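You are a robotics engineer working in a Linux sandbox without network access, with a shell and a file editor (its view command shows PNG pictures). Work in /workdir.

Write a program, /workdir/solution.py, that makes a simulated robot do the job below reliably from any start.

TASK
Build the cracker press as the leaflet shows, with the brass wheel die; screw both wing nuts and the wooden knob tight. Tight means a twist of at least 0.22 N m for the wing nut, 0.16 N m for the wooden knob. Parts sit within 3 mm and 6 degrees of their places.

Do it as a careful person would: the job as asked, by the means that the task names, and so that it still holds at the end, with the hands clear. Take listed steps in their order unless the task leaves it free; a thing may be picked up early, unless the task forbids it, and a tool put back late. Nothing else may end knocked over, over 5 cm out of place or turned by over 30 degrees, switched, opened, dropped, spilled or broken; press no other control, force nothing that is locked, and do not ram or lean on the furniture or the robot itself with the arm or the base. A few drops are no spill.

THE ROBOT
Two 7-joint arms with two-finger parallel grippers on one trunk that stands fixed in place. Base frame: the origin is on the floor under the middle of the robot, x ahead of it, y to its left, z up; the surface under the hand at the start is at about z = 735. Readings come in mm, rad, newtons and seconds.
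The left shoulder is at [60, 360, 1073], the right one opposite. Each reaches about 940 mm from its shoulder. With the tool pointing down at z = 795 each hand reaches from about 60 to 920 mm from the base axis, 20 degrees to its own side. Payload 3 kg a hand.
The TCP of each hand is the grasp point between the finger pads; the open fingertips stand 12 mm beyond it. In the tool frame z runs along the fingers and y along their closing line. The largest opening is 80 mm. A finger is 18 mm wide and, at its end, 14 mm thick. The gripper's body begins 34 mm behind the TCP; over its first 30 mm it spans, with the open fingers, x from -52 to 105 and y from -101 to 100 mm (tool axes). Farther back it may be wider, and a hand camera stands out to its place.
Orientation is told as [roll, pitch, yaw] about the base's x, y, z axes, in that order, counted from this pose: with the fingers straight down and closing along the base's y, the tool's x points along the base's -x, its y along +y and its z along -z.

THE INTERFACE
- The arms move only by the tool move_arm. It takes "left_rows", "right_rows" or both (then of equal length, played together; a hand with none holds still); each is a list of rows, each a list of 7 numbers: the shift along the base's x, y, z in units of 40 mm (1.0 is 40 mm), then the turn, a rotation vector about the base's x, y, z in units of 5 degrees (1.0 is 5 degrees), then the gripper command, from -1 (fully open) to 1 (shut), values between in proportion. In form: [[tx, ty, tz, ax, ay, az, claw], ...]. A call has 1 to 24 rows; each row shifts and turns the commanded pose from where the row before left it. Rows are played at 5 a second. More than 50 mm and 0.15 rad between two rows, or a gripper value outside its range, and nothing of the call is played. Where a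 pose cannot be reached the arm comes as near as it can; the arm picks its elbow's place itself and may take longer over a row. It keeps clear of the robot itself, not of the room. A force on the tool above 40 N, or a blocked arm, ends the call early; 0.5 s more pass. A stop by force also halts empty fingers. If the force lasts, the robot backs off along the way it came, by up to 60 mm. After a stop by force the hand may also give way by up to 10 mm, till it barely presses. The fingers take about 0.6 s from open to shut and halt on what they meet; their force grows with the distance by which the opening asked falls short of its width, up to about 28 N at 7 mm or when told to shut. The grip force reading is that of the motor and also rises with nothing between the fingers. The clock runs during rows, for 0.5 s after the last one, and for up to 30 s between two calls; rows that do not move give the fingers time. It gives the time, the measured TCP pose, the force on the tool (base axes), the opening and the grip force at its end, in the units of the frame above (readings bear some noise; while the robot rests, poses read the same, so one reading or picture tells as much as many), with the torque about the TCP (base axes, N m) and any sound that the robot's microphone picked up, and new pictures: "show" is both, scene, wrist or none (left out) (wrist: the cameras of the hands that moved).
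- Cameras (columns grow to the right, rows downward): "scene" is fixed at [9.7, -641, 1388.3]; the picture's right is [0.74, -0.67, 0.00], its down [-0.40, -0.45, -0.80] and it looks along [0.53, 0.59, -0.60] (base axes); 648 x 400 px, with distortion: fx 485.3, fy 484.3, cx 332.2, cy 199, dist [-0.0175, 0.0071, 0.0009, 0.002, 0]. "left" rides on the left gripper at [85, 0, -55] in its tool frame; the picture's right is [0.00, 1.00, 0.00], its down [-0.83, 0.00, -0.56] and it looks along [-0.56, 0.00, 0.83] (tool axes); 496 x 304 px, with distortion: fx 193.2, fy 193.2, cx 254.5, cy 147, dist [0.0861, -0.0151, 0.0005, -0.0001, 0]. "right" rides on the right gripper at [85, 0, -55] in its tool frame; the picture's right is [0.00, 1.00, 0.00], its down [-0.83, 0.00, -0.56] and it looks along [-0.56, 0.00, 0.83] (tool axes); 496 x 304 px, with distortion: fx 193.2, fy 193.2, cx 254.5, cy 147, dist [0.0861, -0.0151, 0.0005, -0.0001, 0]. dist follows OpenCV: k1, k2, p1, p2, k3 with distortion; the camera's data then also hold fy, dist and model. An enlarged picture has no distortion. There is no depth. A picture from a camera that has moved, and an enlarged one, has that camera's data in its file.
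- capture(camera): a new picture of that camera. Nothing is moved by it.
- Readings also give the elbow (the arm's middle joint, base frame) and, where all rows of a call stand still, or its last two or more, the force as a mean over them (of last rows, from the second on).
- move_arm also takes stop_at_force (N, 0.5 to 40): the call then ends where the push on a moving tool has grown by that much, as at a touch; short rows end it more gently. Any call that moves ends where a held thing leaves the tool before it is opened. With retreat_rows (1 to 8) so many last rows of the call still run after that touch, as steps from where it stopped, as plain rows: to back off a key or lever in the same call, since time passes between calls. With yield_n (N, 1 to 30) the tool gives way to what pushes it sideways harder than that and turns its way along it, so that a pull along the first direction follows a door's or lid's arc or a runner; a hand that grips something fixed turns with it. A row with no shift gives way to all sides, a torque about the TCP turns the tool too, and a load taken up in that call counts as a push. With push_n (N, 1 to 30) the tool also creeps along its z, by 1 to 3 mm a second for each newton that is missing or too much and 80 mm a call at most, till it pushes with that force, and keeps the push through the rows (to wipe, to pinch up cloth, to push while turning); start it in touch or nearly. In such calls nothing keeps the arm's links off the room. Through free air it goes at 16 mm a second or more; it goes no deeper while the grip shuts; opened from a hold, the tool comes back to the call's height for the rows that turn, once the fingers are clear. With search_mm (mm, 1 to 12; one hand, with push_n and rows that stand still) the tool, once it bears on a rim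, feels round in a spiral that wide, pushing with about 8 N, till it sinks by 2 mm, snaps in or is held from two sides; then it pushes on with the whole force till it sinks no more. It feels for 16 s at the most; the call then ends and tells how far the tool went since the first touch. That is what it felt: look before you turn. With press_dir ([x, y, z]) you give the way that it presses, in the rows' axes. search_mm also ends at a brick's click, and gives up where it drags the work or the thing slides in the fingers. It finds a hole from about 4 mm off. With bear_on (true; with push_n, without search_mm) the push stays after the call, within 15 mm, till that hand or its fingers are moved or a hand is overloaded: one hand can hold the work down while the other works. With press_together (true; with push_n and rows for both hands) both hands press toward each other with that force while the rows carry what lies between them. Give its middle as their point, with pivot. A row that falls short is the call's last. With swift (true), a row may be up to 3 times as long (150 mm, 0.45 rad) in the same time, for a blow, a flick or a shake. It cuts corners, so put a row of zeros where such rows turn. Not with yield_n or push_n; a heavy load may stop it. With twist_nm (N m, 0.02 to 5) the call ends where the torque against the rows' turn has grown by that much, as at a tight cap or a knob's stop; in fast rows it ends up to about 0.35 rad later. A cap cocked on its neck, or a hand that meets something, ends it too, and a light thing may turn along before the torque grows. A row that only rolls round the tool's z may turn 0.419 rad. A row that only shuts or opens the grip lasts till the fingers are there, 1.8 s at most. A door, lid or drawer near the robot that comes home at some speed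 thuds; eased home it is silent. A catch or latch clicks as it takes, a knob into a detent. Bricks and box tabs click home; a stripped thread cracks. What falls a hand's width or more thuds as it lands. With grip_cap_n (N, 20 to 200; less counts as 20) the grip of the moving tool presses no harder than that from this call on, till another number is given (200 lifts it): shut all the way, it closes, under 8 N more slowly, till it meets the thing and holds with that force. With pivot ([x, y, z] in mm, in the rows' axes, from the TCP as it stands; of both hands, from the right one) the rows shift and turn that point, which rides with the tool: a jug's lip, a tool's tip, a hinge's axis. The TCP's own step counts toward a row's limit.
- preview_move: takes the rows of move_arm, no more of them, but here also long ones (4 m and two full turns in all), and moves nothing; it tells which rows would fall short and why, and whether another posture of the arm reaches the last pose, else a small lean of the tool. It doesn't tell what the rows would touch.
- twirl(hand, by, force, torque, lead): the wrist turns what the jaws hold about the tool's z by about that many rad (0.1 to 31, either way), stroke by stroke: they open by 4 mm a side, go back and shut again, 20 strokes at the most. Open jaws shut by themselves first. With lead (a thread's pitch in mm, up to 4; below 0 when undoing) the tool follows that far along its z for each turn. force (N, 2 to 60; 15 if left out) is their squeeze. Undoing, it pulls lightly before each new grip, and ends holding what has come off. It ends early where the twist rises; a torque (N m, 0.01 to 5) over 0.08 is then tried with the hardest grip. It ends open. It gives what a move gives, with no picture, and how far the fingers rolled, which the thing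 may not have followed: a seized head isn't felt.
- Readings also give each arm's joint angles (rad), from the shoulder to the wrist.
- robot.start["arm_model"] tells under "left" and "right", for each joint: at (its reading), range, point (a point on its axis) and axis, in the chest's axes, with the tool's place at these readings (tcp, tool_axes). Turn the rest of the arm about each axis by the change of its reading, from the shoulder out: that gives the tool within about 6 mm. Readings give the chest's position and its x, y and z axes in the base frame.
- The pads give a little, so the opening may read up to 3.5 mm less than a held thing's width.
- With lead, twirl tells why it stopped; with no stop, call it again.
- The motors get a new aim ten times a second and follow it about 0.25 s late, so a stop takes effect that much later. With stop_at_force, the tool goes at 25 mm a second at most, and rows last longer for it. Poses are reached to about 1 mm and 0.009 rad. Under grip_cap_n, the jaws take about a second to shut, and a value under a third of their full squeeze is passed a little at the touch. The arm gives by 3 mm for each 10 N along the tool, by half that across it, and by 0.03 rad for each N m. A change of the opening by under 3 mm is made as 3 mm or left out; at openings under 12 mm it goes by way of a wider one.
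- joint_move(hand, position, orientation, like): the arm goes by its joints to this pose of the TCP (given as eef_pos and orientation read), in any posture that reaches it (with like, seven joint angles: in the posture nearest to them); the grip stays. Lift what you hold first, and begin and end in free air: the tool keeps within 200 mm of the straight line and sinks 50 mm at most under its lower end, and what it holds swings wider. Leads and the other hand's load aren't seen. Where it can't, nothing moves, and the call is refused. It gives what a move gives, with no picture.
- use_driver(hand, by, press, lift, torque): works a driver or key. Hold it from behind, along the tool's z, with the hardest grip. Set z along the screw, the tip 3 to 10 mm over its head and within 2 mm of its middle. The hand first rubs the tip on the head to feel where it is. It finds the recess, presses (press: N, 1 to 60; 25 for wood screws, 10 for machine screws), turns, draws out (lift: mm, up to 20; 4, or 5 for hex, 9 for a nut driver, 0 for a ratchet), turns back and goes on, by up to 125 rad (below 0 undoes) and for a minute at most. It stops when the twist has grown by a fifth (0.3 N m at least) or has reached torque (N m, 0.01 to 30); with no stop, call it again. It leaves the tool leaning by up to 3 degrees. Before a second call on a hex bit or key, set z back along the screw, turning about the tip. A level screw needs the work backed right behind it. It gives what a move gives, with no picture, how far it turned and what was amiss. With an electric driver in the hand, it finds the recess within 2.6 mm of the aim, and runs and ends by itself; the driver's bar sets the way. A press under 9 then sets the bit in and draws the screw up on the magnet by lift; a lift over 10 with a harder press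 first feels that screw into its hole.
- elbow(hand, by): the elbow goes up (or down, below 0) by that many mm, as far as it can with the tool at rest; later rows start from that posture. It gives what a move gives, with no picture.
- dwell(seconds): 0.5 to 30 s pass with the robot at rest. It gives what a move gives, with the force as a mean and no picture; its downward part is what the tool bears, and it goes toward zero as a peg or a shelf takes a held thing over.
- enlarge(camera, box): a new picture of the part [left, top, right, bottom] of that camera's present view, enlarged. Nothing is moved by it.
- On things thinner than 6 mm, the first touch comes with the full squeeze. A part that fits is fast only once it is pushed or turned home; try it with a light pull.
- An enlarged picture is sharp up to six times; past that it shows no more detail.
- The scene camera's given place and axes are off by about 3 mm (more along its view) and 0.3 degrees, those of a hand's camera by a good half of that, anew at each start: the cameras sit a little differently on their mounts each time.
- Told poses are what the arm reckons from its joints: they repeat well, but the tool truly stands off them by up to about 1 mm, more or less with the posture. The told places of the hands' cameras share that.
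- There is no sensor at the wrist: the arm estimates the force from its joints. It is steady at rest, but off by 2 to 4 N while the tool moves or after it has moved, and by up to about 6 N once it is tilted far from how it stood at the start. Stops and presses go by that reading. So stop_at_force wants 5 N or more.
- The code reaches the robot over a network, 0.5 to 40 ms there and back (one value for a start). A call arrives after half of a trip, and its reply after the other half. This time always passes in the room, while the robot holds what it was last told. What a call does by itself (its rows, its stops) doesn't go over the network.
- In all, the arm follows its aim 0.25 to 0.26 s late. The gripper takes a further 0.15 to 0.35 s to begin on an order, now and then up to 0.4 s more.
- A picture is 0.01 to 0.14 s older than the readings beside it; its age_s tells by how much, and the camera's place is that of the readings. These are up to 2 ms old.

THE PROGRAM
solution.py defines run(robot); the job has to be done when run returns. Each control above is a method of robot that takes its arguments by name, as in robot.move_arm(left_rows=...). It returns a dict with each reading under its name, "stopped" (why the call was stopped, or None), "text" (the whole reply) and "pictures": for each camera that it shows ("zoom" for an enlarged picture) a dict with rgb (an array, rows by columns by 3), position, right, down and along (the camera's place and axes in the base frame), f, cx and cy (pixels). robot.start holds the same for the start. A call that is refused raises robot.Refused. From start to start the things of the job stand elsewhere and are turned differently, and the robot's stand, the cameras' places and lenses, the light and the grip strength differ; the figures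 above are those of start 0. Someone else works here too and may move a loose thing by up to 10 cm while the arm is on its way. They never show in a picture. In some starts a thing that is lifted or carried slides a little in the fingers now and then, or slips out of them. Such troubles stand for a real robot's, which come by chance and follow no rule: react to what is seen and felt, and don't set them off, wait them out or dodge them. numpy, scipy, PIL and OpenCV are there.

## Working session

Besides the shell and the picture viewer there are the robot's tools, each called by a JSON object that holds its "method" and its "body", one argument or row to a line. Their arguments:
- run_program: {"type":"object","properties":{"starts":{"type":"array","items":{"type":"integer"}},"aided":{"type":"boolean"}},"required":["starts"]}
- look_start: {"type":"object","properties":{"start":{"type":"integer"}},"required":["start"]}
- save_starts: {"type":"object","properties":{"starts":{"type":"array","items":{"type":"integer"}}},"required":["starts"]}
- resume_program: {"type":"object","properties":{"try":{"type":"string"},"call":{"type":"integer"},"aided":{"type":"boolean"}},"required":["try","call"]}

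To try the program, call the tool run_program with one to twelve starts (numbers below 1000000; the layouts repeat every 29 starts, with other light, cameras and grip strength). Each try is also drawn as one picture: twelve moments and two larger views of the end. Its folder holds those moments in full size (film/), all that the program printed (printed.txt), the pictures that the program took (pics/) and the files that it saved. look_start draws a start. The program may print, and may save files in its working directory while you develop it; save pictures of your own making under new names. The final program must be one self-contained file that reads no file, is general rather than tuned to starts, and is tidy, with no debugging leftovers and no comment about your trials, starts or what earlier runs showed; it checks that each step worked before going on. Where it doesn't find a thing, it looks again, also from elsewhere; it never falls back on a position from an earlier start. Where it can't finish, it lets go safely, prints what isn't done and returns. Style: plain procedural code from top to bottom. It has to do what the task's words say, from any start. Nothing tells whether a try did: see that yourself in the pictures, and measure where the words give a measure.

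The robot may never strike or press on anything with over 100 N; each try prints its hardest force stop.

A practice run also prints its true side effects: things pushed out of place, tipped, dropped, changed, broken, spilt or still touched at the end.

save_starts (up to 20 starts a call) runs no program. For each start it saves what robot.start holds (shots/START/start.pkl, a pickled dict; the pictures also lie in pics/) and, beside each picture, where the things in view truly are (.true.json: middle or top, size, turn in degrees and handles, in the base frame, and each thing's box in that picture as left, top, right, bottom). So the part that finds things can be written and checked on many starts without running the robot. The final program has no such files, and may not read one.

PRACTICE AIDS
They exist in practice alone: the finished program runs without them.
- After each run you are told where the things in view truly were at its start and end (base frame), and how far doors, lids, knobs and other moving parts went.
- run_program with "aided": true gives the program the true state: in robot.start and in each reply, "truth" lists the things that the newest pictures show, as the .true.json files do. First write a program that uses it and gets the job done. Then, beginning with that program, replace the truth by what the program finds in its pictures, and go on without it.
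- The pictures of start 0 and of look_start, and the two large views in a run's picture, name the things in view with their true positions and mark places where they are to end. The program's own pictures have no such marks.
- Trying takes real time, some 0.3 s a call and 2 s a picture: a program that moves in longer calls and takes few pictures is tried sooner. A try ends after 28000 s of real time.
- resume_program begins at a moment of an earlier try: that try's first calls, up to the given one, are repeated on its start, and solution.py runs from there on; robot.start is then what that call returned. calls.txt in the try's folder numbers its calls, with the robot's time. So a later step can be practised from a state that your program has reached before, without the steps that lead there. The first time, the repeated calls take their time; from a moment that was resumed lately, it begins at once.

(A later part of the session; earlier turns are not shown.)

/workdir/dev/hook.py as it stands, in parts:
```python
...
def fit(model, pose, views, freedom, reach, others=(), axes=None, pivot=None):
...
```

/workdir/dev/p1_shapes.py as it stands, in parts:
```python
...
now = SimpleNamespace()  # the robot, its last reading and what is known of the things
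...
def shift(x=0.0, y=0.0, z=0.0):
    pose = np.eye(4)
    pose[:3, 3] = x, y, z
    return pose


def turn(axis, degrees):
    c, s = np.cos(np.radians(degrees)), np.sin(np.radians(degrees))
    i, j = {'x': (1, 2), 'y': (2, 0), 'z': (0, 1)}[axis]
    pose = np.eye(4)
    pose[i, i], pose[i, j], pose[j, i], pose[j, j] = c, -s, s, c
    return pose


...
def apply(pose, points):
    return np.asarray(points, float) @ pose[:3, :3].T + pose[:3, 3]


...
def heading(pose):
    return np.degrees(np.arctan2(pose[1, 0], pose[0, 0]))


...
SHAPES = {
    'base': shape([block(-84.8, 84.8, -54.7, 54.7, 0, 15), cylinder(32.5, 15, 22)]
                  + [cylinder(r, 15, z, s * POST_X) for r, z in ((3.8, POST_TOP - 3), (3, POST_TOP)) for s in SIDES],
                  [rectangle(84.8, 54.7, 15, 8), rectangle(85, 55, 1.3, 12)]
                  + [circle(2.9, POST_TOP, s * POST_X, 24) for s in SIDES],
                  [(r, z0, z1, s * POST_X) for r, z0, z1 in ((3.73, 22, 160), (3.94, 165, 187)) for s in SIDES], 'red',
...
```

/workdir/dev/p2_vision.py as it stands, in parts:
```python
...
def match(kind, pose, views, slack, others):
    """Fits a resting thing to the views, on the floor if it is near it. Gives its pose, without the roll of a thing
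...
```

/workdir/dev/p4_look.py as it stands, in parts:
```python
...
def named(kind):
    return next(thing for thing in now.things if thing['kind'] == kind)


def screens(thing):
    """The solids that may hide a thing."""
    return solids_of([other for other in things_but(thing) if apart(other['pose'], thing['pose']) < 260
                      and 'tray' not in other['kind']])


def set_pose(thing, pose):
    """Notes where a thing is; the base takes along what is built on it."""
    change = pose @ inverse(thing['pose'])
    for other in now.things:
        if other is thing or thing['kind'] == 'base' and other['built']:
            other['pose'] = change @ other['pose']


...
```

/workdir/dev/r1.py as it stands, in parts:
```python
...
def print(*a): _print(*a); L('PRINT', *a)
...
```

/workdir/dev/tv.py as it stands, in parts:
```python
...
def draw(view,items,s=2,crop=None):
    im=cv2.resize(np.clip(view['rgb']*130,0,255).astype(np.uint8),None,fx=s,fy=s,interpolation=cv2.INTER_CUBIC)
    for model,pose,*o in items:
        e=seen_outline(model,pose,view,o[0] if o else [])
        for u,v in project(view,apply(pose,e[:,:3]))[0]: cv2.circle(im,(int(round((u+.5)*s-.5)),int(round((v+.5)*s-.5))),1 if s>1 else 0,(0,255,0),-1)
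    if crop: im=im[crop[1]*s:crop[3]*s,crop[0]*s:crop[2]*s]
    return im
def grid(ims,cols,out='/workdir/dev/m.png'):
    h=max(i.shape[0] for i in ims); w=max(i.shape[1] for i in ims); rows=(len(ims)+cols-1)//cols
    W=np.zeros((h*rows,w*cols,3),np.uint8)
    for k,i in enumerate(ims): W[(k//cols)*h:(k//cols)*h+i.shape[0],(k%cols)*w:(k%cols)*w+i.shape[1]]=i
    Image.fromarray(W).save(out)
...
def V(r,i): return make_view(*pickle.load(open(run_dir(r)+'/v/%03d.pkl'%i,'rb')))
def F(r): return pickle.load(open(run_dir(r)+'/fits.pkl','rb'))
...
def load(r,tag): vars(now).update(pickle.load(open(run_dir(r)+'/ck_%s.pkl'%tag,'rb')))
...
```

```bash
cd /workdir/dev; cat p8_seek.py p9_job.py hook.py r1.py r2.py tv.py lg.sh
```

```text
# ---------------------------------------------------------------- after a setback

def look_around(pose):
    """Views of a place from three sides."""
    hand = min(HANDS, key=lambda hand: np.hypot(*(pose[:2, 3] - SHOULDERS[hand][:2])))
    park(other_hand(hand))
    now.claw[hand], views = -1.0, []
    for yaw in (-75, 0, 75):
        goal = shift(*pose[:2, 3], 1020) @ turn('z', bearing(hand, pose) + yaw) @ shift(x=-40) @ turn('y', 15) @ DOWN
        while stretch(hand, goal) > FULL_STRETCH - 30:
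            goal = shift(*10 * unit(SHOULDERS[hand] - goal[:3, 3])) @ goal
        travel(hand, goal)
        views.append(wide_view(hand))
    return views


def find_anyhow(thing, step, views):
    """The best pose, with its score, for a thing that may hang on its guide or may have fallen anywhere."""
    kind, known = thing['kind'], things_but(thing)
    leans = (0, LYING.get(kind, 90), 180) if kind in ('dish', 'holder', 'knob') else (0, LYING.get(kind, 90))
    found = [find(kind, rests_of(kind, 3, leans), views, WORK_AREA, known)]
    for height in np.arange(step.seat, step.entry + 1, 6):
        found += [match(kind, seat_of(step, height) @ spin, views, 4, solids_of(known))
                  for spin in (turns_of(30)[:6] if kind == 'nut' else [np.eye(4)])]
    return max(found, key=lambda result: result[1])


def seek(thing, step):
    """Looks for a lost thing around its last place, and then all over the table."""
    views = look_around(thing['pose'])
    home = seat_of(step, step.seat)
    pose, score = find_anyhow(thing, step, views)
    if score < 0.45:
        views += survey()
        pose, score = find_anyhow(thing, step, views)
    if score > SURE:
        seated = apart(pose, home) < 4 and abs(pose[2, 3] - step.seat) < 3 and tilt(pose) < 5 and not step.thread
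        thing.update(pose=home if seated else pose, level=floor_at(pose[:3, 3]) - TABLE, lost=False, built=seated)


def recover(step):
    """Lifts an empty hand clear, and looks for a step's part if it is lost."""
    for hand in HANDS:
        if hand not in now.held and tcp(hand)[2, 3] < 1000:
            set_fingers(hand, opening(hand) + 12)
            move(hand, shift(z=40) @ now.aim[hand], step=10)
    for thing in now.things:
        if thing['lost'] and thing['kind'] == step.kind and not now.held:
            seek(thing, step)


# ---------------------------------------------------------------- the job

def fetch(step):
    """Takes a step's part in a hand that can bring it to its seat, first standing it elsewhere if need be."""
    for _ in range(8):
        loose = [thing for thing in things_but() if thing['kind'] == step.kind and not thing['built']]
        if not loose:
            raise Setback(f'no {step.kind} is to be found')
        plans = [(*plan_grasp(thing, step, thing['pose']), thing) for thing in loose]
        _, hand, grasp, thing = max(plans, key=lambda plan: plan[0])
        if hand:
            if pick_up(hand, thing, grasp, GRIPS[step.kind][0]):
                return
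        else:
            hand, grasp, cock, width = plan_shift(thing, step)
            if pick_up(hand, thing, grasp, width, cock):
                see_in_hand(hand, [close_view(hand, points_of([thing]), 8)])
                set_down(hand, step)
    raise Setback(f'the {step.kind} cannot be taken')


def parts_built():
    return sum(thing['built'] for thing in now.things)


def install(step):
    """Does a step, trying again after setbacks. Tells whether it is done."""
    wanted = parts_built() + 1
    for attempt in range(7):
        try:
            if attempt:
                recover(step)
            if now.held and attempt % 2 == 0:
                set_down(*now.held, step)
            if parts_built() < wanted:
                if not now.held:
                    fetch(step)
                insert(*now.held, step)
            return True
        except (Setback, now.robot.Refused) as trouble:
            print(f'{step.kind}: {trouble}')
    return False


def withdraw(step):
    """Puts down what a hand still holds, and takes both hands away."""
    for hand in HANDS:
        try:
            if hand in now.held:
                set_down(hand, step)
            park(hand)
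        except (Setback, now.robot.Refused) as trouble:
            print(f'withdrawing the {hand} hand: {trouble}')


def begin(robot):
    now.robot, now.reading, now.things = robot, robot.start, []
    now.claw, now.held, now.mount, now.wood, now.lens = dict.fromkeys(HANDS, -1.0), {}, {}, {}, {}
    now.aim = {hand: tcp(hand) for hand in HANDS}


def run(robot):
    begin(robot)
    take_stock()
    bring_base_near()
    for number, step in enumerate(STEPS):
        if not install(step):
            print('Not done:', ', '.join(left.kind for left in STEPS[number:]))
            break
    else:
        print('The press is built.')
    withdraw(step)


# ================= development hook (not part of the final program)
import pickle, os, time, sys, traceback
np.set_printoptions(precision=1, suppress=True, linewidth=200)
DEV = SimpleNamespace(calls=0, truth={}, n=0, log=open('log.txt', 'w', buffering=1), t0=time.time())
NAMES={'press base':'base','steel drip dish':'dish','short black spacer':'black spacer','long white spacer':'white spacer','die holder':'holder','red top plate':'top plate','brass wheel die':'die','steel ribbon die':'spare die','press barrel':'barrel','plunger':'plunger','blue stop ring':'ring','wing nut':'nut','wooden knob':'knob','press parts tray':'left tray','press fittings tray':'right tray'}
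import builtins
def L(*a): builtins.print('[%d %.0fs]' % (DEV.calls, now.reading.get('clock', 0)), *a, file=DEV.log)
def P(p): return '(%.1f %.1f %.1f h%.1f t%.1f)' % (*p[:3, 3], heading(p), tilt(p))
def T(p): return '(%.1f %.1f %.1f y%.1f t%.1f)' % (*p[:3, 3], yaw_of(p), 180 - tilt(p))
class Proxy:
    def __init__(s, r): s.r = r; s.start = r.start; s.Refused = r.Refused
    def __getattr__(s, k):
        f = getattr(s.r, k)
        def g(**kw):
            r = f(**kw); DEV.calls += 1
            if r.get('truth'): DEV.truth = r['truth']
            if k not in ('capture', 'enlarge', 'preview_move'):
                h = kw.get('hand') or ('left' if 'left_rows' in kw else 'right'); old = now.reading; now.reading = r
                rows = kw.get(h + '_rows', [])
                L('  ', k if k != 'move_arm' else 'mv', h[0], len(rows), T(tcp(h)), 'w%.1f' % opening(h), 'F', np.array(r[h + '_ft_force']), 'Mz%.2f' % r[h + '_moment'][2], 'q7 %.0f' % np.degrees(r[h + '_joint angles'][6]),
                  {a: b for a, b in kw.items() if 'rows' not in a and a != 'hand'} or '', 'STOP ' + r['stopped'].split(': ', 1)[-1][:70] if r['stopped'] else '', r.get('heard') or '')
                if k != 'move_arm' or 'search_mm' in kw or 'twist_nm' in kw and r['stopped']: L(r['text'].split('clock:')[0][:400].replace('\n', '|'))
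                now.reading = old
            return r
        return g
_make_view = make_view
def make_view(picture, camera, screen, wood):
    v = _make_view(picture, camera, screen, wood); DEV.n += 1; v['id'] = DEV.n
    os.makedirs('v', exist_ok=True); pickle.dump((picture, camera, screen, wood), open('v/%03d.pkl' % DEV.n, 'wb'))
    return v
_fit = fit; DEV.depth = 0; DEV.fits = []
def fit(model, pose, views, freedom, reach, others=(), axes=None, pivot=None):
    out, score = _fit(model, pose, views, freedom, reach, others, axes, pivot)
    kind = next((k for k, m in SHAPES.items() if m is model), 'fingers')
    if not DEV.depth:
        DEV.fits.append(dict(kind=kind, pose=pose, views=[v['id'] for v in views], freedom=freedom, reach=reach, others=list(others), axes=axes, pivot=pivot, out=out, score=score, call=DEV.calls))
        near_ = [t for t in DEV.truth if NAMES.get(t['name']) == kind]; tr = ''
        if near_:
            m = middle(kind, out); t = min(near_, key=lambda t: np.linalg.norm(m - t['centre'])); tr = 'err %s yaw %d tilt %d' % (m - t['centre'], t['yaw'], t['tilt'])
        d = out[:3, 3] - pose[:3, 3]
        L('fit#%d' % (len(DEV.fits) - 1), kind, [v['id'] for v in views], P(out), 'moved', d if axes is None else d @ axes[:3, :3], 's%.2f' % score, tr)
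    return out, score
_find = find
def find(kind, *a):
    DEV.depth += 1
    try: r = _find(kind, *a)
    finally: DEV.depth -= 1
    L('find', kind, None if r[0] is None else P(r[0]), 's%.2f' % r[1]); return r
def traced(name, show=lambda r: ''):
    f = globals()[name]
    def g(*a, **k):
        t = time.process_time(); r = f(*a, **k); L(name, *[x for x in a if isinstance(x, str)], '->', show(r), 'cpu %.1f' % (time.process_time() - t)); return r
    globals()[name] = g
def checkpoint(tag):
    state = {k: v for k, v in vars(now).items() if k not in ('robot', 'reading')}
    pickle.dump(state, open('ck_%s.pkl' % tag, 'wb')); pickle.dump(DEV.fits, open('fits.pkl', 'wb'))
    L('==== checkpoint', tag, 'real %.0f' % (time.time() - DEV.t0))
def restore(robot, path):
    begin(Proxy(robot)); vars(now).update(pickle.load(open(path, 'rb'))); now.aim = {hand: tcp(hand) for hand in HANDS}
traced('plan_shift', lambda r: (r[0], T(r[1]), r[3]))
traced('plan_put', lambda r: r is not None and P(r))
traced('find_anyhow', lambda r: (r[0] is not None and P(r[0]), r[1]))
traced('is_seated', lambda r: r)
_print = print
def print(*a): _print(*a); L('PRINT', *a)
def steps_from(first):
    try:
        if first < 0:
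            take_stock(); checkpoint('stock'); bring_base_near(); checkpoint('base')
        for k, step in list(enumerate(STEPS))[max(first,0):]:
            if not install(step):
                print('NOT DONE', k); checkpoint('fail'); break
            checkpoint(k)
        withdraw(step)
    except Exception:
        traceback.print_exc(file=sys.stdout); checkpoint('fail')
def run(robot):
    begin(Proxy(robot)); steps_from(-1)
traced('plan_shift', lambda r: (r[0], T(r[1]), r[3]))
traced('plan_put', lambda r: r is not None and P(r))
traced('find_anyhow', lambda r: (r[0] is not None and P(r[0]), r[1]))
traced('is_seated', lambda r: r)
_print = print
def print(*a): _print(*a); L('PRINT', *a)
def steps_from(first):
    try:
        if first < 0:
            take_stock(); checkpoint('stock'); bring_base_near(); checkpoint('base')
        for k, step in list(enumerate(STEPS))[max(first,0):]:
            if not install(step):
                print('NOT DONE', k); checkpoint('fail'); break
            checkpoint(k)
        withdraw(step)
    except Exception:
        traceback.print_exc(file=sys.stdout); checkpoint('fail')
def run(robot):
    begin(Proxy(robot)); steps_from(-1)
def run(robot):
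    restore(robot, '/workdir/runs/020_start0/ck_stop.pkl')
    try:
        now.claw['right'] = claw_for(46)
        move('right', shift(z=50) @ now.aim['right'])
        nut = max((t for t in now.things if t['kind'] == 'nut'), key=lambda t: t['pose'][2, 3])
        nut['built'] = True; nut['pose'] = seat_of(STEPS[10], STEPS[10].seat) @ turn('z', -121 - 22)
        for k in (11, 12):
            install(STEPS[k]); checkpoint(k)
        step = STEPS[13]; fetch(step); hand, = now.held; line_up(hand, step); checkpoint('lined')
        feel(hand, shift(z=-17) @ now.aim[hand], 2, 12)
        play(hand, [now.aim[hand]] * 2, push_n=8, search_mm=4)
    except Exception:
        traceback.print_exc(file=sys.stdout); checkpoint('fail')
import pickle,glob,json,time,sys
from PIL import Image
for _f in sorted(glob.glob('/workdir/dev/p[1-9]_*.py')): exec(compile(open(_f).read(),_f,'exec'))
def tool(pos,ori):
    T=shift(*pos); T[:3,:3]=Rotation.from_euler('xyz',ori).as_matrix(); return T@DOWN
def campose(p):
    T=shift(*p['position']); T[:3,:3]=Rotation.from_matrix(np.array([p['right'],p['down'],p['along']]).T).as_matrix(); return T
NOM=shift(85,0,-55); NOM[:3,:3]=Rotation.from_matrix(np.array([[0,1,0],[-.8265,0,-.563],[-.563,0,.8265]]).T).as_matrix()
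def draw(view,items,s=2,crop=None):
    im=cv2.resize(np.clip(view['rgb']*130,0,255).astype(np.uint8),None,fx=s,fy=s,interpolation=cv2.INTER_CUBIC)
    for model,pose,*o in items:
        e=seen_outline(model,pose,view,o[0] if o else [])
        for u,v in project(view,apply(pose,e[:,:3]))[0]: cv2.circle(im,(int(round((u+.5)*s-.5)),int(round((v+.5)*s-.5))),1 if s>1 else 0,(0,255,0),-1)
    if crop: im=im[crop[1]*s:crop[3]*s,crop[0]*s:crop[2]*s]
    return im
def grid(ims,cols,out='/workdir/dev/m.png'):
    h=max(i.shape[0] for i in ims); w=max(i.shape[1] for i in ims); rows=(len(ims)+cols-1)//cols
    W=np.zeros((h*rows,w*cols,3),np.uint8)
    for k,i in enumerate(ims): W[(k//cols)*h:(k//cols)*h+i.shape[0],(k%cols)*w:(k%cols)*w+i.shape[1]]=i
    Image.fromarray(W).save(out)
def logs(): 
    for d in sorted(glob.glob('/workdir/runs/010_*')+glob.glob('/workdir/runs/009_*')):
        log,tr=pickle.load(open(d+'/log.pkl','rb')); yield int(d.split('start')[1]),log,tr

NAMES={'press base':'base','steel drip dish':'dish','short black spacer':'black spacer','long white spacer':'white spacer','die holder':'holder','red top plate':'top plate','brass wheel die':'die','steel ribbon die':'spare die','press barrel':'barrel','plunger':'plunger','blue stop ring':'ring','wing nut':'nut','wooden knob':'knob','press parts tray':'left tray','press fittings tray':'right tray'}
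def views_of(log):
    mount={};wood={}
    for h in HANDS:
        e=[e for e in log if e['hand']==h and e['tag']=='wide0'][0]; wood[h]=np.median(e['pic']['rgb'],(0,1))
        e=[e for e in log if e['hand']==h and e['tag']=='fingers'][0]
        P,sc=fit(finger_shape(e['w']),np.eye(4),[make_view(e['pic'],NOM,[],wood[h])],[3,3,3,0,0,0],4); mount[h]=inverse(P)@NOM
    out=[]
    for e in log:
        if e['tag'].startswith('wide'):
            T=tool(e['pos'],e['ori']); out.append(make_view(e['pic'],T@mount[e['hand']],placed(fingers(e['w']),T),wood[e['hand']]))
    return out
def true_pose(t):
    return shift(t['centre'][0],t['centre'][1],t['centre'][2]-t['size'][2]/2)@turn('z',t['yaw'])
np.set_printoptions(precision=2,suppress=True,linewidth=200)
def run_dir(r): return glob.glob('/workdir/runs/%s*'%r)[0]
def V(r,i): return make_view(*pickle.load(open(run_dir(r)+'/v/%03d.pkl'%i,'rb')))
def F(r): return pickle.load(open(run_dir(r)+'/fits.pkl','rb'))
def show(r,specs,cols=2,s=2,out='/workdir/dev/m.png'):
    """specs: list of (view id, [fit numbers])"""
    f=F(r); grid([draw(V(r,i),[(SHAPES[f[k]['kind']],f[k]['out'],f[k]['others']) for k in ks],s) for i,ks in specs],cols,out)
def load(r,tag): vars(now).update(pickle.load(open(run_dir(r)+'/ck_%s.pkl'%tag,'rb')))
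def crop(view,items,point,half=40,s=5):
    u,v=project(view,np.array([point],float))[0][0].round().astype(int); H,W=view['clear'].shape
    u=int(np.clip(u,half,W-half)); v=int(np.clip(v,half,H-half))
    return draw(view,items,s,(u-half,v-half,u+half,v+half))
#!/bin/sh
# compact log: drops base fits and routine stroke calls
cd /workdir/runs; cat $1*/printed.txt; grep -v "fit#.* base" $1*/log.txt | grep -v "mv [lr] [18] .*w\(4[3-7]\|5[678]\|1[56]\).* $" | grep -v "s\] $" | cut -c1-${3:-170} | tail -${2:-60}
```

```bash
cd /workdir/runs/024_start0; grep -n "" log.txt | sed -n 1,400p | grep -E "^\d*|" | awk -F'[][]' '{split($2,a," "); if (a[1]>=104 && a[1]<=122) print}' | cut -c1-220
```

```text
133:[104 698s]    mv r 1 (590.4 -50.7 927.1 y166.2 t0.3) w16.1 F [-0.1 -2.   0. ] Mz0.15 q7 -125   
134:[105 704s]    mv r 24 (590.8 -50.8 926.7 y-13.8 t0.2) w16.1 F [ 1.5 -2.4 -2.2] Mz0.12 q7 45 {'twist_nm': 0.5}  
135:[106 706s]    mv r 1 (589.9 -50.1 927.4 y-13.8 t0.2) w44.2 F [ 0.  -1.7  0.8] Mz0.23 q7 45   
136:[107 708s]    mv r 8 (590.0 -51.2 927.5 y166.6 t0.3) w44.2 F [0.9 1.3 0.3] Mz0.21 q7 -125   
137:[108 708s]    mv r 1 (590.7 -50.7 927.1 y166.2 t0.3) w44.2 F [1.2 1.1 1. ] Mz0.18 q7 -125   
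138:[109 709s]    mv r 1 (590.7 -51.1 927.1 y166.1 t0.3) w15.8 F [ 1.  -0.4  1.6] Mz0.23 q7 -125   
139:[110 712s]    mv r 24 (590.4 -50.9 927.5 y90.4 t0.3) w16.1 F [ 1.6 -2.7  0.7] Mz0.09 q7 -54 {'twist_nm': 0.5} STOP the torque grew by the amount asked; the commanded pose is now the mea 
140:[110 712s] 
141:[111 713s]    mv r 16 (590.4 -51.0 927.5 y89.4 t0.3) w16.1 F [ 1.6 -1.9  1.2] Mz0.12 q7 -53 {'twist_nm': 0.5} STOP the torque grew by the amount asked; the commanded pose is now the mea 
142:[111 713s] 
143:[112 714s]    mv r 1 (590.5 -51.0 927.5 y89.4 t0.3) w28.1 F [ 1.5 -1.7  1.1] Mz0.06 q7 -53   
144:[113 716s]    mv r 5 (590.4 -51.1 977.6 y89.4 t0.3) w28.1 F [ 0.7 -0.5  1.2] Mz0.07 q7 -54   
145:[114 716s] fit#37 nut [15] (590.7 -50.3 908.9 h-88.0 t0.0) moved [ 0.8  0.2 -0.1] s0.30 err [-0.3  0.7 -0.6] yaw -57 tilt 0
146:[114 716s] is_seated -> False cpu 0.0
147:[114 716s] PRINT nut: the nut is not on its seat
148:[115 717s]    mv r 1 (590.5 -51.0 977.5 y89.4 t0.3) w40.1 F [ 0.5 -0.4  1.2] Mz0.08 q7 -54   
149:[116 719s]    mv r 6 (589.8 -50.8 1017.9 y89.4 t0.3) w40.1 F [-0.3 -1.4 -2.1] Mz0.07 q7 -55   
150:[117 724s]    mv r 20 (561.4 -22.1 1019.7 y-44.8 t15.1) w79.9 F [-0.3 -1.6  0.3] Mz0.16 q7 69   
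151:[119 727s]    mv r 13 (554.9 -70.7 1019.6 y30.6 t14.8) w79.9 F [ 0.7 -0.8  0.1] Mz0.13 q7 3   
152:[121 730s]    mv r 12 (600.3 -88.6 1020.5 y105.3 t15.2) w79.9 F [1.  0.1 1.1] Mz0.15 q7 -63   
153:[122 730s] find nut (702.4 -0.9 745.1 h-7.4 t89.4) s0.02
154:[122 730s] fit#38 nut [16, 17, 18] (590.5 -51.6 909.8 h22.1 t0.0) moved [ 0.2 -1.3  0.8] s0.23 err [-0.5 -0.6  0.3] yaw -57 tilt 0
155:[122 730s] fit#39 nut [16, 17, 18] (590.4 -51.4 910.1 h50.1 t0.0) moved [-0.4 -1.   1.1] s0.28 err [-0.6 -0.4  0.6] yaw -57 tilt 0
156:[122 730s] fit#40 nut [16, 17, 18] (590.5 -51.9 909.9 h76.6 t0.0) moved [-1.3 -0.8  0.9] s0.27 err [-0.5 -0.9  0.4] yaw -57 tilt 0
157:[122 730s] fit#41 nut [16, 17, 18] (590.5 -51.0 909.7 h122.7 t0.0) moved [-0.7 -0.4  0.7] s0.50 err [-0.5 -0.   0.2] yaw -57 tilt 0
158:[122 730s] fit#42 nut [16, 17, 18] (591.2 -50.6 908.7 h140.3 t0.0) moved [-1.1 -0.8 -0.3] s0.33 err [ 0.2  0.4 -0.8] yaw -57 tilt 0
159:[122 730s] fit#43 nut [16, 17, 18] (590.8 -50.0 908.1 h167.5 t0.0) moved [-0.8 -0.6 -0.9] s0.25 err [-0.2  1.  -1.4] yaw -57 tilt 0
160:[122 730s] fit#44 nut [16, 17, 18] (590.3 -51.7 910.6 h22.7 t0.0) moved [-0.1 -1.3 -4.4] s0.25 err [-0.7 -0.7  1.1] yaw -57 tilt 0
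161:[122 730s] fit#45 nut [16, 17, 18] (590.3 -49.1 914.7 h50.5 t0.0) moved [ 1.4  0.6 -0.3] s0.20 err [-0.7  1.9  5.2] yaw -57 tilt 0
162:[122 730s] fit#46 nut [16, 17, 18] (590.7 -50.6 909.5 h83.4 t0.0) moved [ 0.1 -0.9 -5.5] s0.24 err [-0.3  0.4  0. ] yaw -57 tilt 0
163:[122 730s] fit#47 nut [16, 17, 18] (590.5 -51.0 909.9 h122.7 t0.0) moved [-0.7 -0.4 -5.1] s0.50 err [-0.5 -0.   0.4] yaw -57 tilt 0
164:[122 730s] fit#48 nut [16, 17, 18] (590.9 -50.1 914.6 h141.3 t0.0) moved [-0.5 -1.  -0.4] s0.30 err [-0.1  0.9  5.1] yaw -57 tilt 0
165:[122 730s] fit#49 nut [16, 17, 18] (589.9 -49.4 913.8 h167.3 t0.0) moved [ 0.2 -1.1 -1.2] s0.19 err [-1.1  1.6  4.3] yaw -57 tilt 0
166:[122 730s] fit#50 nut [16, 17, 18] (590.4 -51.7 923.2 h22.9 t0.0) moved [ 0.1 -1.3  2.2] s0.22 err [-0.6 -0.7 13.7] yaw -57 tilt 0
167:[122 730s] fit#51 nut [16, 17, 18] (592.0 -49.2 921.6 h53.1 t0.0) moved [ 2.4 -0.9  0.6] s0.23 err [ 1.   1.8 12.1] yaw -57 tilt 0
168:[122 730s] fit#52 nut [16, 17, 18] (590.9 -51.7 922.1 h85.0 t0.0) moved [-1.1 -1.1  1.1] s0.29 err [-0.1 -0.7 12.6] yaw -57 tilt 0
169:[122 730s] fit#53 nut [16, 17, 18] (590.8 -51.8 921.7 h106.9 t0.0) moved [-1.6 -0.4  0.7] s0.31 err [-0.2 -0.8 12.2] yaw -57 tilt 0
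170:[122 730s] fit#54 nut [16, 17, 18] (590.5 -51.8 924.0 h139.4 t0.0) moved [-1.3  0.7  3. ] s0.26 err [-0.5 -0.8 14.5] yaw -57 tilt 0
171:[122 730s] fit#55 nut [16, 17, 18] (590.5 -51.9 922.8 h170.6 t0.0) moved [-0.8  1.3  1.8] s0.24 err [-0.5 -0.9 13.3] yaw -57 tilt 0
172:[122 730s] find_anyhow -> ('(590.5 -51.0 909.9 h122.7 t0.0)', np.float64(0.3961391519509644)) cpu 4.6grep: warning: stray \ before d
```

```bash
cd /workdir/runs/024_start0; grep -v "fit#.* nut" log.txt | awk -F'[][]' '{split($2,a," "); if (a[1]>=200) print}' | grep -E "fit#|PRINT|find|checkpoint|search" | cut -c1-190 | awk '{k=$4; if (k=="ring" && prev=="ring") {c++; if (c>1) {prev=k; next}} else c=0; prev=k; print}' | head -90
```

```text
[206 886s] find nut (704.7 0.9 739.4 h117.2 t0.0) s0.01
[206 886s] find_anyhow -> ('(590.3 -48.3 912.4 h116.1 t0.0)', np.float64(0.22317115245923194)) cpu 14.7
[209 907s] find nut (670.5 -183.9 735.0 h116.9 t0.0) s0.41
[212 917s] find nut None s0.00
[214 920s] PRINT nut: the nut is not where it was
[223 936s] find nut (616.9 146.4 744.5 h-87.5 t89.3) s0.07
[223 936s] find_anyhow -> ('(592.7 -49.6 913.1 h130.4 t0.0)', np.float64(0.3783352745153339)) cpu 4.6
[239 959s] find nut (299.0 -130.5 745.1 h-175.2 t90.0) s0.02
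[239 959s] find_anyhow -> ('(591.0 -47.9 911.3 h117.5 t0.0)', np.float64(0.2868760353138839)) cpu 11.0
[242 976s] find nut (672.7 -185.1 735.0 h118.3 t0.0) s0.27
[245 986s] find nut None s0.00
[247 989s] PRINT nut: the nut is not where it was
[256 1005s] find nut (510.9 202.6 741.0 h147.4 t0.0) s0.33
[256 1005s] find_anyhow -> ('(591.4 -48.6 908.8 h116.0 t0.0)', np.float64(0.33692233610116024)) cpu 4.7
[272 1029s] find nut (313.8 -114.0 738.0 h104.3 t0.0) s0.01
[272 1029s] find_anyhow -> ('(591.0 -47.9 909.7 h116.6 t0.0)', np.float64(0.32801736799747044)) cpu 10.1
[275 1045s] find nut (671.3 -186.7 735.0 h116.9 t0.0) s0.42
[278 1055s] find nut None s0.00
[280 1058s] PRINT nut: the nut is not where it was
[289 1074s] find nut (418.7 68.6 735.0 h121.3 t0.0) s0.09
[289 1074s] find_anyhow -> ('(592.5 -49.3 912.5 h129.8 t0.0)', np.float64(0.4533296475418856)) cpu 3.5
[292 1084s] find nut (696.2 -162.0 743.2 h-26.1 t89.1) s0.20
[298 1091s] PRINT nut: the nut slipped out of the fingers
[298 1091s] ==== checkpoint 11 real 844
[301 1098s] fit#257 ring [89] (478.4 -436.4 737.7 h0.0 t0.0) moved [ 1.   1.1 -3.3] s0.84 err [ 1.4  0.6 -3.3] yaw -89 tilt 0
[301 1098s] fit#258 ring [89] (477.4 -437.0 741.0 h0.0 t0.0) moved [-1.  -0.6 -0. ] s0.82 err [ 0.4  0.  -0. ] yaw -89 tilt 0
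[301 1098s] fit#259 knob [89] (584.8 -447.5 742.3 h-0.0 t0.0) moved [-0.2 -0.1  1.4] s0.75 err [-0.2 -0.5  0.3] yaw 83 tilt 0
[301 1098s] fit#260 knob [89] (586.0 -447.4 741.0 h-0.0 t0.0) moved [1.1 0.2 0. ] s0.75 err [ 1.  -0.4 -1. ] yaw 83 tilt 0
[303 1100s] fit#261 ring [89, 90] (477.1 -436.6 740.5 h0.0 t0.0) moved [-0.4  0.9 -0.4] s0.80 err [ 0.1  0.4 -0.5] yaw -89 tilt 0
[303 1100s] fit#262 ring [89, 90] (477.0 -436.7 740.9 h0.0 t0.0) moved [-0.1 -0.  -0.1] s0.79 err [ 0.   0.3 -0.1] yaw -89 tilt 0
[309 1111s] fit#265 base [91] (539.0 -69.7 735.4 h24.2 t0.0) moved [1.7 1.6 0.3] s0.47 err [-5.  -2.7  0.9] yaw -155 tilt 0
[309 1111s] fit#266 base [91] (539.1 -69.5 735.1 h24.3 t0.0) moved [0.1 0.1 0.1] s0.47 err [-4.9 -2.5  0.6] yaw -155 tilt 0
[312 1114s] fit#267 base [91, 92, 93] (539.1 -69.4 735.8 h24.9 t0.0) moved [0.1 0.1 0.7] s0.42 err [-4.9 -2.4  1.3] yaw -155 tilt 0
[312 1114s] fit#268 base [91, 92, 93] (539.2 -69.5 735.0 h24.8 t0.0) moved [ 0.  -0.1 -0. ] s0.42 err [-4.8 -2.5  0.5] yaw -155 tilt 0
[312 1114s] find base (505.2 -31.8 738.4 h24.3 t0.0) s0.15
[314 1114s] fit#269 ring [93, 95] (549.3 -39.7 976.9 h42.6 t0.4) moved [-1.2 -0.  -0.1] s0.66 err [ 0.3  1.3 -0.1] yaw -47 tilt 0
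[314 1114s] fit#270 ring [93, 95] (549.8 -38.2 975.8 h42.6 t3.1) moved [-0.9 -0.   1.2] s0.61 err [ 0.7  2.4 -1.2] yaw -47 tilt 0
[314 1114s] fit#284 plunger [91, 92, 93, 94] (538.6 -72.7 817.3 h113.2 t0.0) moved [-0.9 -1.4  0.3] s0.26 err [-6.4 -4.7  0.3] yaw -65 tilt 0
[316 1119s] fit#285 plunger [91, 92, 93, 94, 96] (538.6 -73.4 815.8 h114.0 t0.1) moved [ 0.1 -0.8 -1.1] s0.20 err [-6.5 -5.4 -1.2] yaw -65 tilt 0
[319 1131s]    mv r 2 (536.5 -84.7 933.4 y74.6 t1.1) w28.8 F [ 0.5 -2.4  0.9] Mz0.32 q7 -47 {'push_n': 8, 'search_mm': 4} STOP it sank and bears again, or is held from two sides; the command
[321 1148s]    mv r 2 (534.9 -94.0 933.6 y78.5 t1.3) w28.8 F [5.4 0.9 6.6] Mz0.19 q7 -52 {'push_n': 8, 'search_mm': 4}  
[322 1149s] PRINT ring: the ring does not go on
[324 1152s] fit#286 base [97] (539.2 -69.4 735.0 h24.8 t0.0) moved [ 0.2  0.1 -0.1] s0.47 err [-4.8 -2.4  0.5] yaw -155 tilt 0
[324 1152s] fit#287 base [97] (539.2 -69.4 735.0 h24.8 t0.0) moved [ 0. -0.  0.] s0.46 err [-4.8 -2.4  0.5] yaw -155 tilt 0
[327 1155s] fit#288 base [97, 98, 99] (539.3 -69.7 734.4 h24.6 t0.0) moved [ 0.2 -0.2 -0.7] s0.43 err [-4.7 -2.7 -0.1] yaw -155 tilt 0
[327 1155s] fit#289 base [97, 98, 99] (539.2 -69.8 735.0 h24.7 t0.0) moved [-0.2 -0.  -0. ] s0.42 err [-4.8 -2.8  0.5] yaw -155 tilt 0
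[327 1155s] find base (447.9 -52.5 735.9 h25.2 t0.0) s0.12
[329 1155s] fit#290 ring [99, 101] (552.2 -34.7 973.7 h39.6 t1.0) moved [-6.4  0.   3.7] s0.42 err [ 2.3  6.4 -6.3] yaw -39 tilt 65
[329 1155s] fit#291 ring [99, 101] (551.6 -36.6 978.7 h39.1 t10.8) moved [-2.5 -0.  -1. ] s0.51 err [ 1.2  3.2 -1.5] yaw -39 tilt 65
[329 1155s] fit#305 plunger [97, 98, 99, 100] (539.5 -73.8 816.8 h113.5 t0.0) moved [ 1.  -0.5 -0.1] s0.26 err [-5.5 -5.8 -0.2] yaw -65 tilt 0
[331 1160s] fit#306 plunger [97, 98, 99, 100, 102] (540.6 -75.6 817.1 h113.9 t0.0) moved [ 1.1 -1.8  0.2] s0.20 err [-4.4 -7.6  0.1] yaw -65 tilt 0
[334 1170s]    mv r 2 (534.6 -84.5 932.6 y69.2 t14.8) w28.6 F [ 2.  -0.9 -0.4] Mz0.22 q7 -32 {'push_n': 8, 'search_mm': 4} STOP it sank and bears again, or is held from two sides; the comman
[336 1188s]    mv r 2 (534.7 -94.6 932.7 y69.2 t14.5) w28.6 F [ 1.2 -1.   7.4] Mz0.16 q7 -32 {'push_n': 8, 'search_mm': 4}  
[337 1190s] PRINT ring: the ring does not go on
[346 1218s] fit#307 ring [103] (457.2 10.5 735.6 h135.0 t0.0) moved [-1.4  2.8  0.6] s0.06 err [ 11.2 -10.5   0.6] yaw 24 tilt 0
[346 1218s] find ring (445.9 21.4 735.0 h0.0 t0.0) s0.94
[357 1238s] fit#314 base [106] (539.1 -68.9 733.4 h24.8 t0.0) moved [ 0.3  0.5 -1.6] s0.67 err [-4.9 -1.9 -1.1] yaw -155 tilt 0
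[357 1238s] fit#315 base [106] (538.9 -69.0 735.0 h24.8 t0.0) moved [-0.3  0.  -0. ] s0.46 err [-5.1 -2.   0.5] yaw -155 tilt 0
[360 1242s] fit#316 base [106, 107, 108] (538.4 -69.7 737.0 h24.5 t0.0) moved [-0.7  0.1  1.9] s0.41 err [-5.6 -2.7  2.5] yaw -155 tilt 0
[360 1242s] fit#317 base [106, 107, 108] (539.0 -69.4 735.0 h24.7 t0.0) moved [ 0.6  0.  -0. ] s0.40 err [-5.  -2.4  0.5] yaw -155 tilt 0
[360 1242s] find base (543.1 -65.6 735.4 h23.2 t0.0) s0.18
[362 1242s] fit#318 ring [108, 110] (557.2 -43.3 977.3 h-20.4 t0.2) moved [-1.2  0.   0.2] s0.71 err [0.3 0.7 0.3] yaw 3 tilt 0
[362 1242s] fit#319 ring [108, 110] (557.7 -42.3 976.4 h-20.4 t2.3) moved [-0.4  0.   1.2] s0.65 err [ 0.6  1.5 -0.6] yaw 3 tilt 0
[362 1242s] fit#333 plunger [106, 107, 108, 109] (539.7 -74.2 817.0 h113.9 t0.0) moved [-0.9  1.4  0.1] s0.23 err [-4.3 -6.2 -0. ] yaw -65 tilt 0
[364 1246s] fit#334 plunger [106, 107, 108, 109, 111] (540.2 -76.0 816.8 h114.2 t0.0) moved [ 0.5 -1.9 -0.1] s0.24 err [-3.8 -8.  -0.2] yaw -65 tilt 0
[367 1258s]    mv r 2 (534.2 -85.3 934.7 y64.1 t0.6) w28.8 F [ 0.2 -1.7  1.7] Mz0.33 q7 -34 {'push_n': 8, 'search_mm': 4} STOP it sank and bears again, or is held from two sides; the command
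[369 1272s]    mv r 2 (532.2 -95.0 934.2 y65.4 t1.3) w28.8 F [ 4.7 -0.5  8.4] Mz0.18 q7 -36 {'push_n': 8, 'search_mm': 4}  
[370 1273s] PRINT ring: the ring does not go on
[372 1276s] fit#335 base [112] (538.7 -69.5 736.7 h24.5 t0.0) moved [-0.3  0.2  1.6] s0.50 err [-5.3 -2.5  2.2] yaw -155 tilt 0
[372 1276s] fit#336 base [112] (539.2 -69.1 734.9 h24.7 t0.0) moved [ 0.6  0.2 -0.1] s0.49 err [-4.8 -2.1  0.4] yaw -155 tilt 0
[375 1280s] fit#337 base [112, 113, 114] (538.8 -69.6 736.2 h24.5 t0.0) moved [-0.2  0.1  1.1] s0.41 err [-5.2 -2.6  1.7] yaw -155 tilt 0
[375 1280s] fit#338 base [112, 113, 114] (539.2 -69.4 735.0 h24.7 t0.0) moved [ 0.4 -0.1 -0. ] s0.43 err [-4.8 -2.4  0.5] yaw -155 tilt 0
[375 1280s] find base (544.8 -66.5 735.1 h24.8 t0.0) s0.24
[377 1280s] fit#339 ring [114, 116] (556.4 -43.0 976.8 h-20.4 t1.9) moved [-1.5 -0.1  0.4] s0.25 err [ 0.3 -0.2 -4.2] yaw -16 tilt 66
[377 1280s] fit#340 ring [114, 116] (558.1 -39.2 978.8 h-20.5 t10.3) moved [-3.6 -0.  -1.3] s0.46 err [ 1.6  2.7 -2.3] yaw -16 tilt 66
[377 1280s] fit#354 plunger [112, 113, 114, 115] (539.1 -74.7 816.9 h113.8 t0.0) moved [-1.   1.3 -0.1] s0.24 err [-4.9 -6.7 -0.1] yaw -65 tilt 0
[379 1284s] fit#355 plunger [112, 113, 114, 115, 117] (540.5 -76.0 817.2 h113.9 t0.0) moved [ 1.3 -1.3  0.2] s0.25 err [-3.5 -8.   0.2] yaw -65 tilt 0
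[382 1293s]    mv r 2 (534.7 -87.9 933.5 y64.4 t18.3) w28.3 F [ 0.8 -1.1  1.6] Mz0.32 q7 -25 {'push_n': 8, 'search_mm': 4} STOP it sank and bears again, or is held from two sides; the comman
[384 1308s]    mv r 2 (527.5 -93.8 933.4 y64.8 t18.1) w28.3 F [ 5.8 -4.6  9.2] Mz0.36 q7 -26 {'push_n': 8, 'search_mm': 4}  
[385 1310s] PRINT ring: the ring does not go on
[394 1337s] fit#356 ring [118] (457.6 12.6 734.2 h75.0 t0.0) moved [-1.   0.4 -0.8] s0.05 err [15.6 -6.4 -0.8] yaw 85 tilt 0
[394 1337s] find ring (442.8 19.5 735.0 h0.0 t0.0) s0.92
[405 1357s] fit#363 base [121] (539.5 -69.1 732.9 h24.7 t0.0) moved [ 0.6  0.2 -2.2] s0.55 err [-4.5 -2.1 -1.6] yaw -155 tilt 0
[405 1357s] fit#364 base [121] (539.1 -69.3 735.0 h24.5 t0.0) moved [-0.5 -0.1 -0. ] s0.50 err [-4.9 -2.3  0.5] yaw -155 tilt 0
[408 1360s] fit#365 base [121, 122, 123] (539.1 -69.4 735.6 h24.7 t0.0) moved [0.1 0.1 0.5] s0.42 err [-4.9 -2.4  1.1] yaw -155 tilt 0
[408 1360s] fit#366 base [121, 122, 123] (539.1 -69.5 735.1 h24.6 t0.0) moved [-0.1 -0.   0.1] s0.42 err [-4.9 -2.5  0.6] yaw -155 tilt 0
[408 1360s] find base (564.4 -8.8 737.4 h25.2 t0.0) s0.16
[410 1360s] fit#367 ring [123, 125] (554.1 -41.6 976.7 h-15.7 t0.5) moved [-1.4 -0.1  0.2] s0.67 err [ 1.1  1.5 -0.3] yaw 70 tilt 0
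[410 1360s] fit#368 ring [123, 125] (554.7 -39.9 975.3 h-15.7 t4.1) moved [-1.3 -0.1  1.6] s0.62 err [ 1.5  2.7 -1.7] yaw 70 tilt 0
[410 1360s] fit#382 plunger [121, 122, 123, 124] (539.5 -74.9 817.4 h113.8 t0.0) moved [-1.   1.1  0.5] s0.22 err [-4.5 -6.9  0.4] yaw -65 tilt 0
```

```bash
cd /workdir/dev; cat > t.py <<'EOF'
from tv import *
r='024'; f=F(r); load(r,11)
for t in now.things:
    if t['built']: print(t['kind'], t['pose'][:3,3], round(heading(t['pose'])))
b=named('base'); true=shift(544.0,-67.0,735)@turn('z',25)
set_pose(b,true)
p=named('plunger'); print(p['pose'][:3,3])
p['pose'][:2,3]=(544.5,-67.5)
ims=[]
for ids in ([91],[93],[91,92,93]):
    vs=[V(r,i) for i in ids]
    print(ids, match('base',true,vs,5,screens(b)))
for ids in ([91,92,93,94],[92,94],[91,92,93,94,96],[96]):
    vs=[V(r,i) for i in ids]
    pose,s=fit(SHAPES['plunger'],p['pose'],vs,[2,2,1,.3,.3,1.5],3,screens(p),pivot=(544,-67,957)); print(ids,apply(pose,(0,0,140)),s)
for i in (91,92,93,94,95,96):
    ims.append(draw(V(r,i),[(SHAPES['base'],true,screens(b)),(SHAPES['plunger'],pose,screens(p))],1))
grid(ims,3)
EOF
python t.py
```

```text
base [538.09 -71.81 735.14] 22
die [537.72 -72.27 807.  ] 27
top plate [538.5  -73.57 897.  ] 22
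holder [537.71 -72.3  799.  ] 22
white spacer [589.88 -50.52 807.  ] -18
white spacer [486.29 -93.1  807.  ] -48
plunger [538.5  -73.57 817.  ] 112
barrel [537.98 -72.85 817.  ] 22
dish [538.09 -71.81 753.  ] 17
black spacer [589.88 -50.52 753.  ] -53
black spacer [486.29 -93.1  753.  ] -13
nut [486.29 -93.1  909.  ] -121
[544.49 -68.74 816.86]
[91] (array([[  0.9 ,  -0.43,   0.  , 544.41],
       [  0.43,   0.9 ,  -0.  , -66.61],
       [ -0.  ,   0.  ,   1.  , 734.84],
       [  0.  ,   0.  ,   0.  ,   1.  ]]), np.float64(0.6729949804023041))
[93] (array([[  0.91,  -0.42,  -0.  , 545.08],
       [  0.42,   0.91,   0.  , -66.94],
       [  0.  ,  -0.  ,   1.  , 735.14],
       [  0.  ,   0.  ,   0.  ,   1.  ]]), np.float64(0.5666413460267198))
[91, 92, 93] (array([[  0.91,  -0.42,  -0.  , 545.13],
       [  0.42,   0.91,   0.  , -66.63],
       [  0.  ,  -0.  ,   1.  , 735.11],
       [  0.  ,   0.  ,   0.  ,   1.  ]]), np.float64(0.5890736773729235))
[91, 92, 93, 94] [544.75 -67.69 956.51] 0.6925067349743633
[92, 94] [544.74 -67.65 956.55] 0.810299795507295
[91, 92, 93, 94, 96] [544.75 -67.67 956.72] 0.6671065166059138
[96] [544.78 -67.55 956.8 ] 0.5585453854943603
```

View /workdir/dev/m.png

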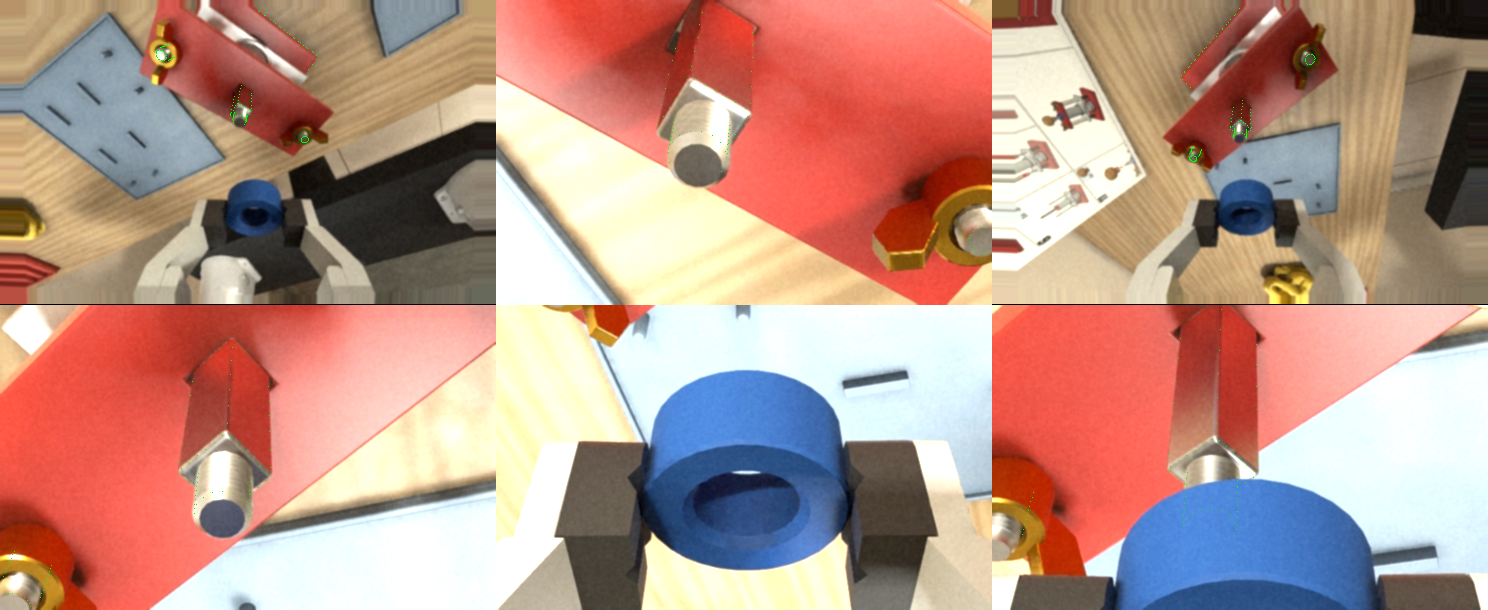

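```bash
cd /workdir/dev; cat > t.py <<'EOF'
from tv import *
import collections
S=collections.defaultdict(list)
for d in sorted(glob.glob('/workdir/runs/01[5-7]_*')):
    try: f=pickle.load(open(d+'/fits.pkl','rb'))
    except Exception: continue
    for x in f:
        fr=x['freedom']
        tag='hand' if x['axes'] is not None and fr[1]==0.3 else 'guide' if x['axes'] is None and fr[3]==0.3 else 'seat' if x['axes'] is None else 'match'
        S[tag,x['kind']].append(round(x['score'],2))
for k in sorted(S):
    v=np.sort(S[k]); print(k,len(v),np.percentile(v,[0,10,25,50,75,100]))
EOF
python t.py; ls /workdir/runs
```

```text
('guide', 'barrel') 4 [0.53 0.53 0.54 0.58 0.62 0.64]
('guide', 'base') 55 [0.52 0.62 0.69 0.73 0.77 0.85]
('guide', 'holder') 12 [0.64 0.67 0.7  0.75 0.8  0.82]
('guide', 'plunger') 2 [0.4  0.42 0.45 0.51 0.56 0.61]
('hand', 'barrel') 3 [0.75 0.76 0.77 0.79 0.8  0.8 ]
('hand', 'black spacer') 13 [0.71 0.72 0.83 0.9  0.94 0.95]
('hand', 'die') 3 [0.85 0.85 0.85 0.85 0.85 0.86]
('hand', 'dish') 5 [0.69 0.69 0.7  0.7  0.72 0.76]
('hand', 'holder') 5 [0.73 0.74 0.76 0.81 0.81 0.83]
('hand', 'nut') 1 [0.84 0.84 0.84 0.84 0.84 0.84]
('hand', 'plunger') 2 [0.68 0.7  0.72 0.76 0.79 0.83]
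('hand', 'top plate') 1 [0.91 0.91 0.91 0.91 0.91 0.91]
('hand', 'white spacer') 4 [0.62 0.69 0.79 0.86 0.89 0.91]
('match', 'barrel') 25 [0.38 0.47 0.5  0.56 0.65 0.83]
('match', 'base') 138 [0.35 0.53 0.66 0.71 0.76 0.82]
('match', 'black spacer') 75 [0.54 0.71 0.78 0.82 0.87 0.91]
('match', 'die') 12 [0.   0.   0.57 0.78 0.82 0.87]
('match', 'dish') 69 [0.06 0.53 0.65 0.69 0.73 0.98]
('match', 'holder') 32 [0.63 0.64 0.7  0.81 0.83 0.87]
('match', 'knob') 8 [0.47 0.47 0.76 0.89 0.92 0.98]
('match', 'nut') 62 [0.21 0.49 0.54 0.6  0.67 0.82]
('match', 'plunger') 30 [0.61 0.68 0.7  0.74 0.77 0.82]
('match', 'ring') 6 [0.75 0.76 0.81 0.92 0.95 0.96]
('match', 'top plate') 16 [0.48 0.5  0.76 0.83 0.9  0.96]
('match', 'white spacer') 92 [0.56 0.66 0.72 0.74 0.79 0.91]
('seat', 'fingers') 42 [0.42 0.91 0.94 0.96 0.96 0.97]
002_start0
003_start1
004_start0
005_start0
006_start0
007_start0
008_start0
009_start12
009_start2
009_start5
009_start7
010_start0
010_start1
010_start10
010_start14
010_start16
010_start17
010_start18
010_start19
010_start3
010_start4
010_start6
010_start9
011_start0
012_start0
012_start10
013_start0
014_start0
015_start0
015_start10
015_start13
016_start0
016_start12
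016_start16
016_start2
017_start0
018_start0
019_start0
020_start0
021_start0
022_start12
023_start0
024_start0
```

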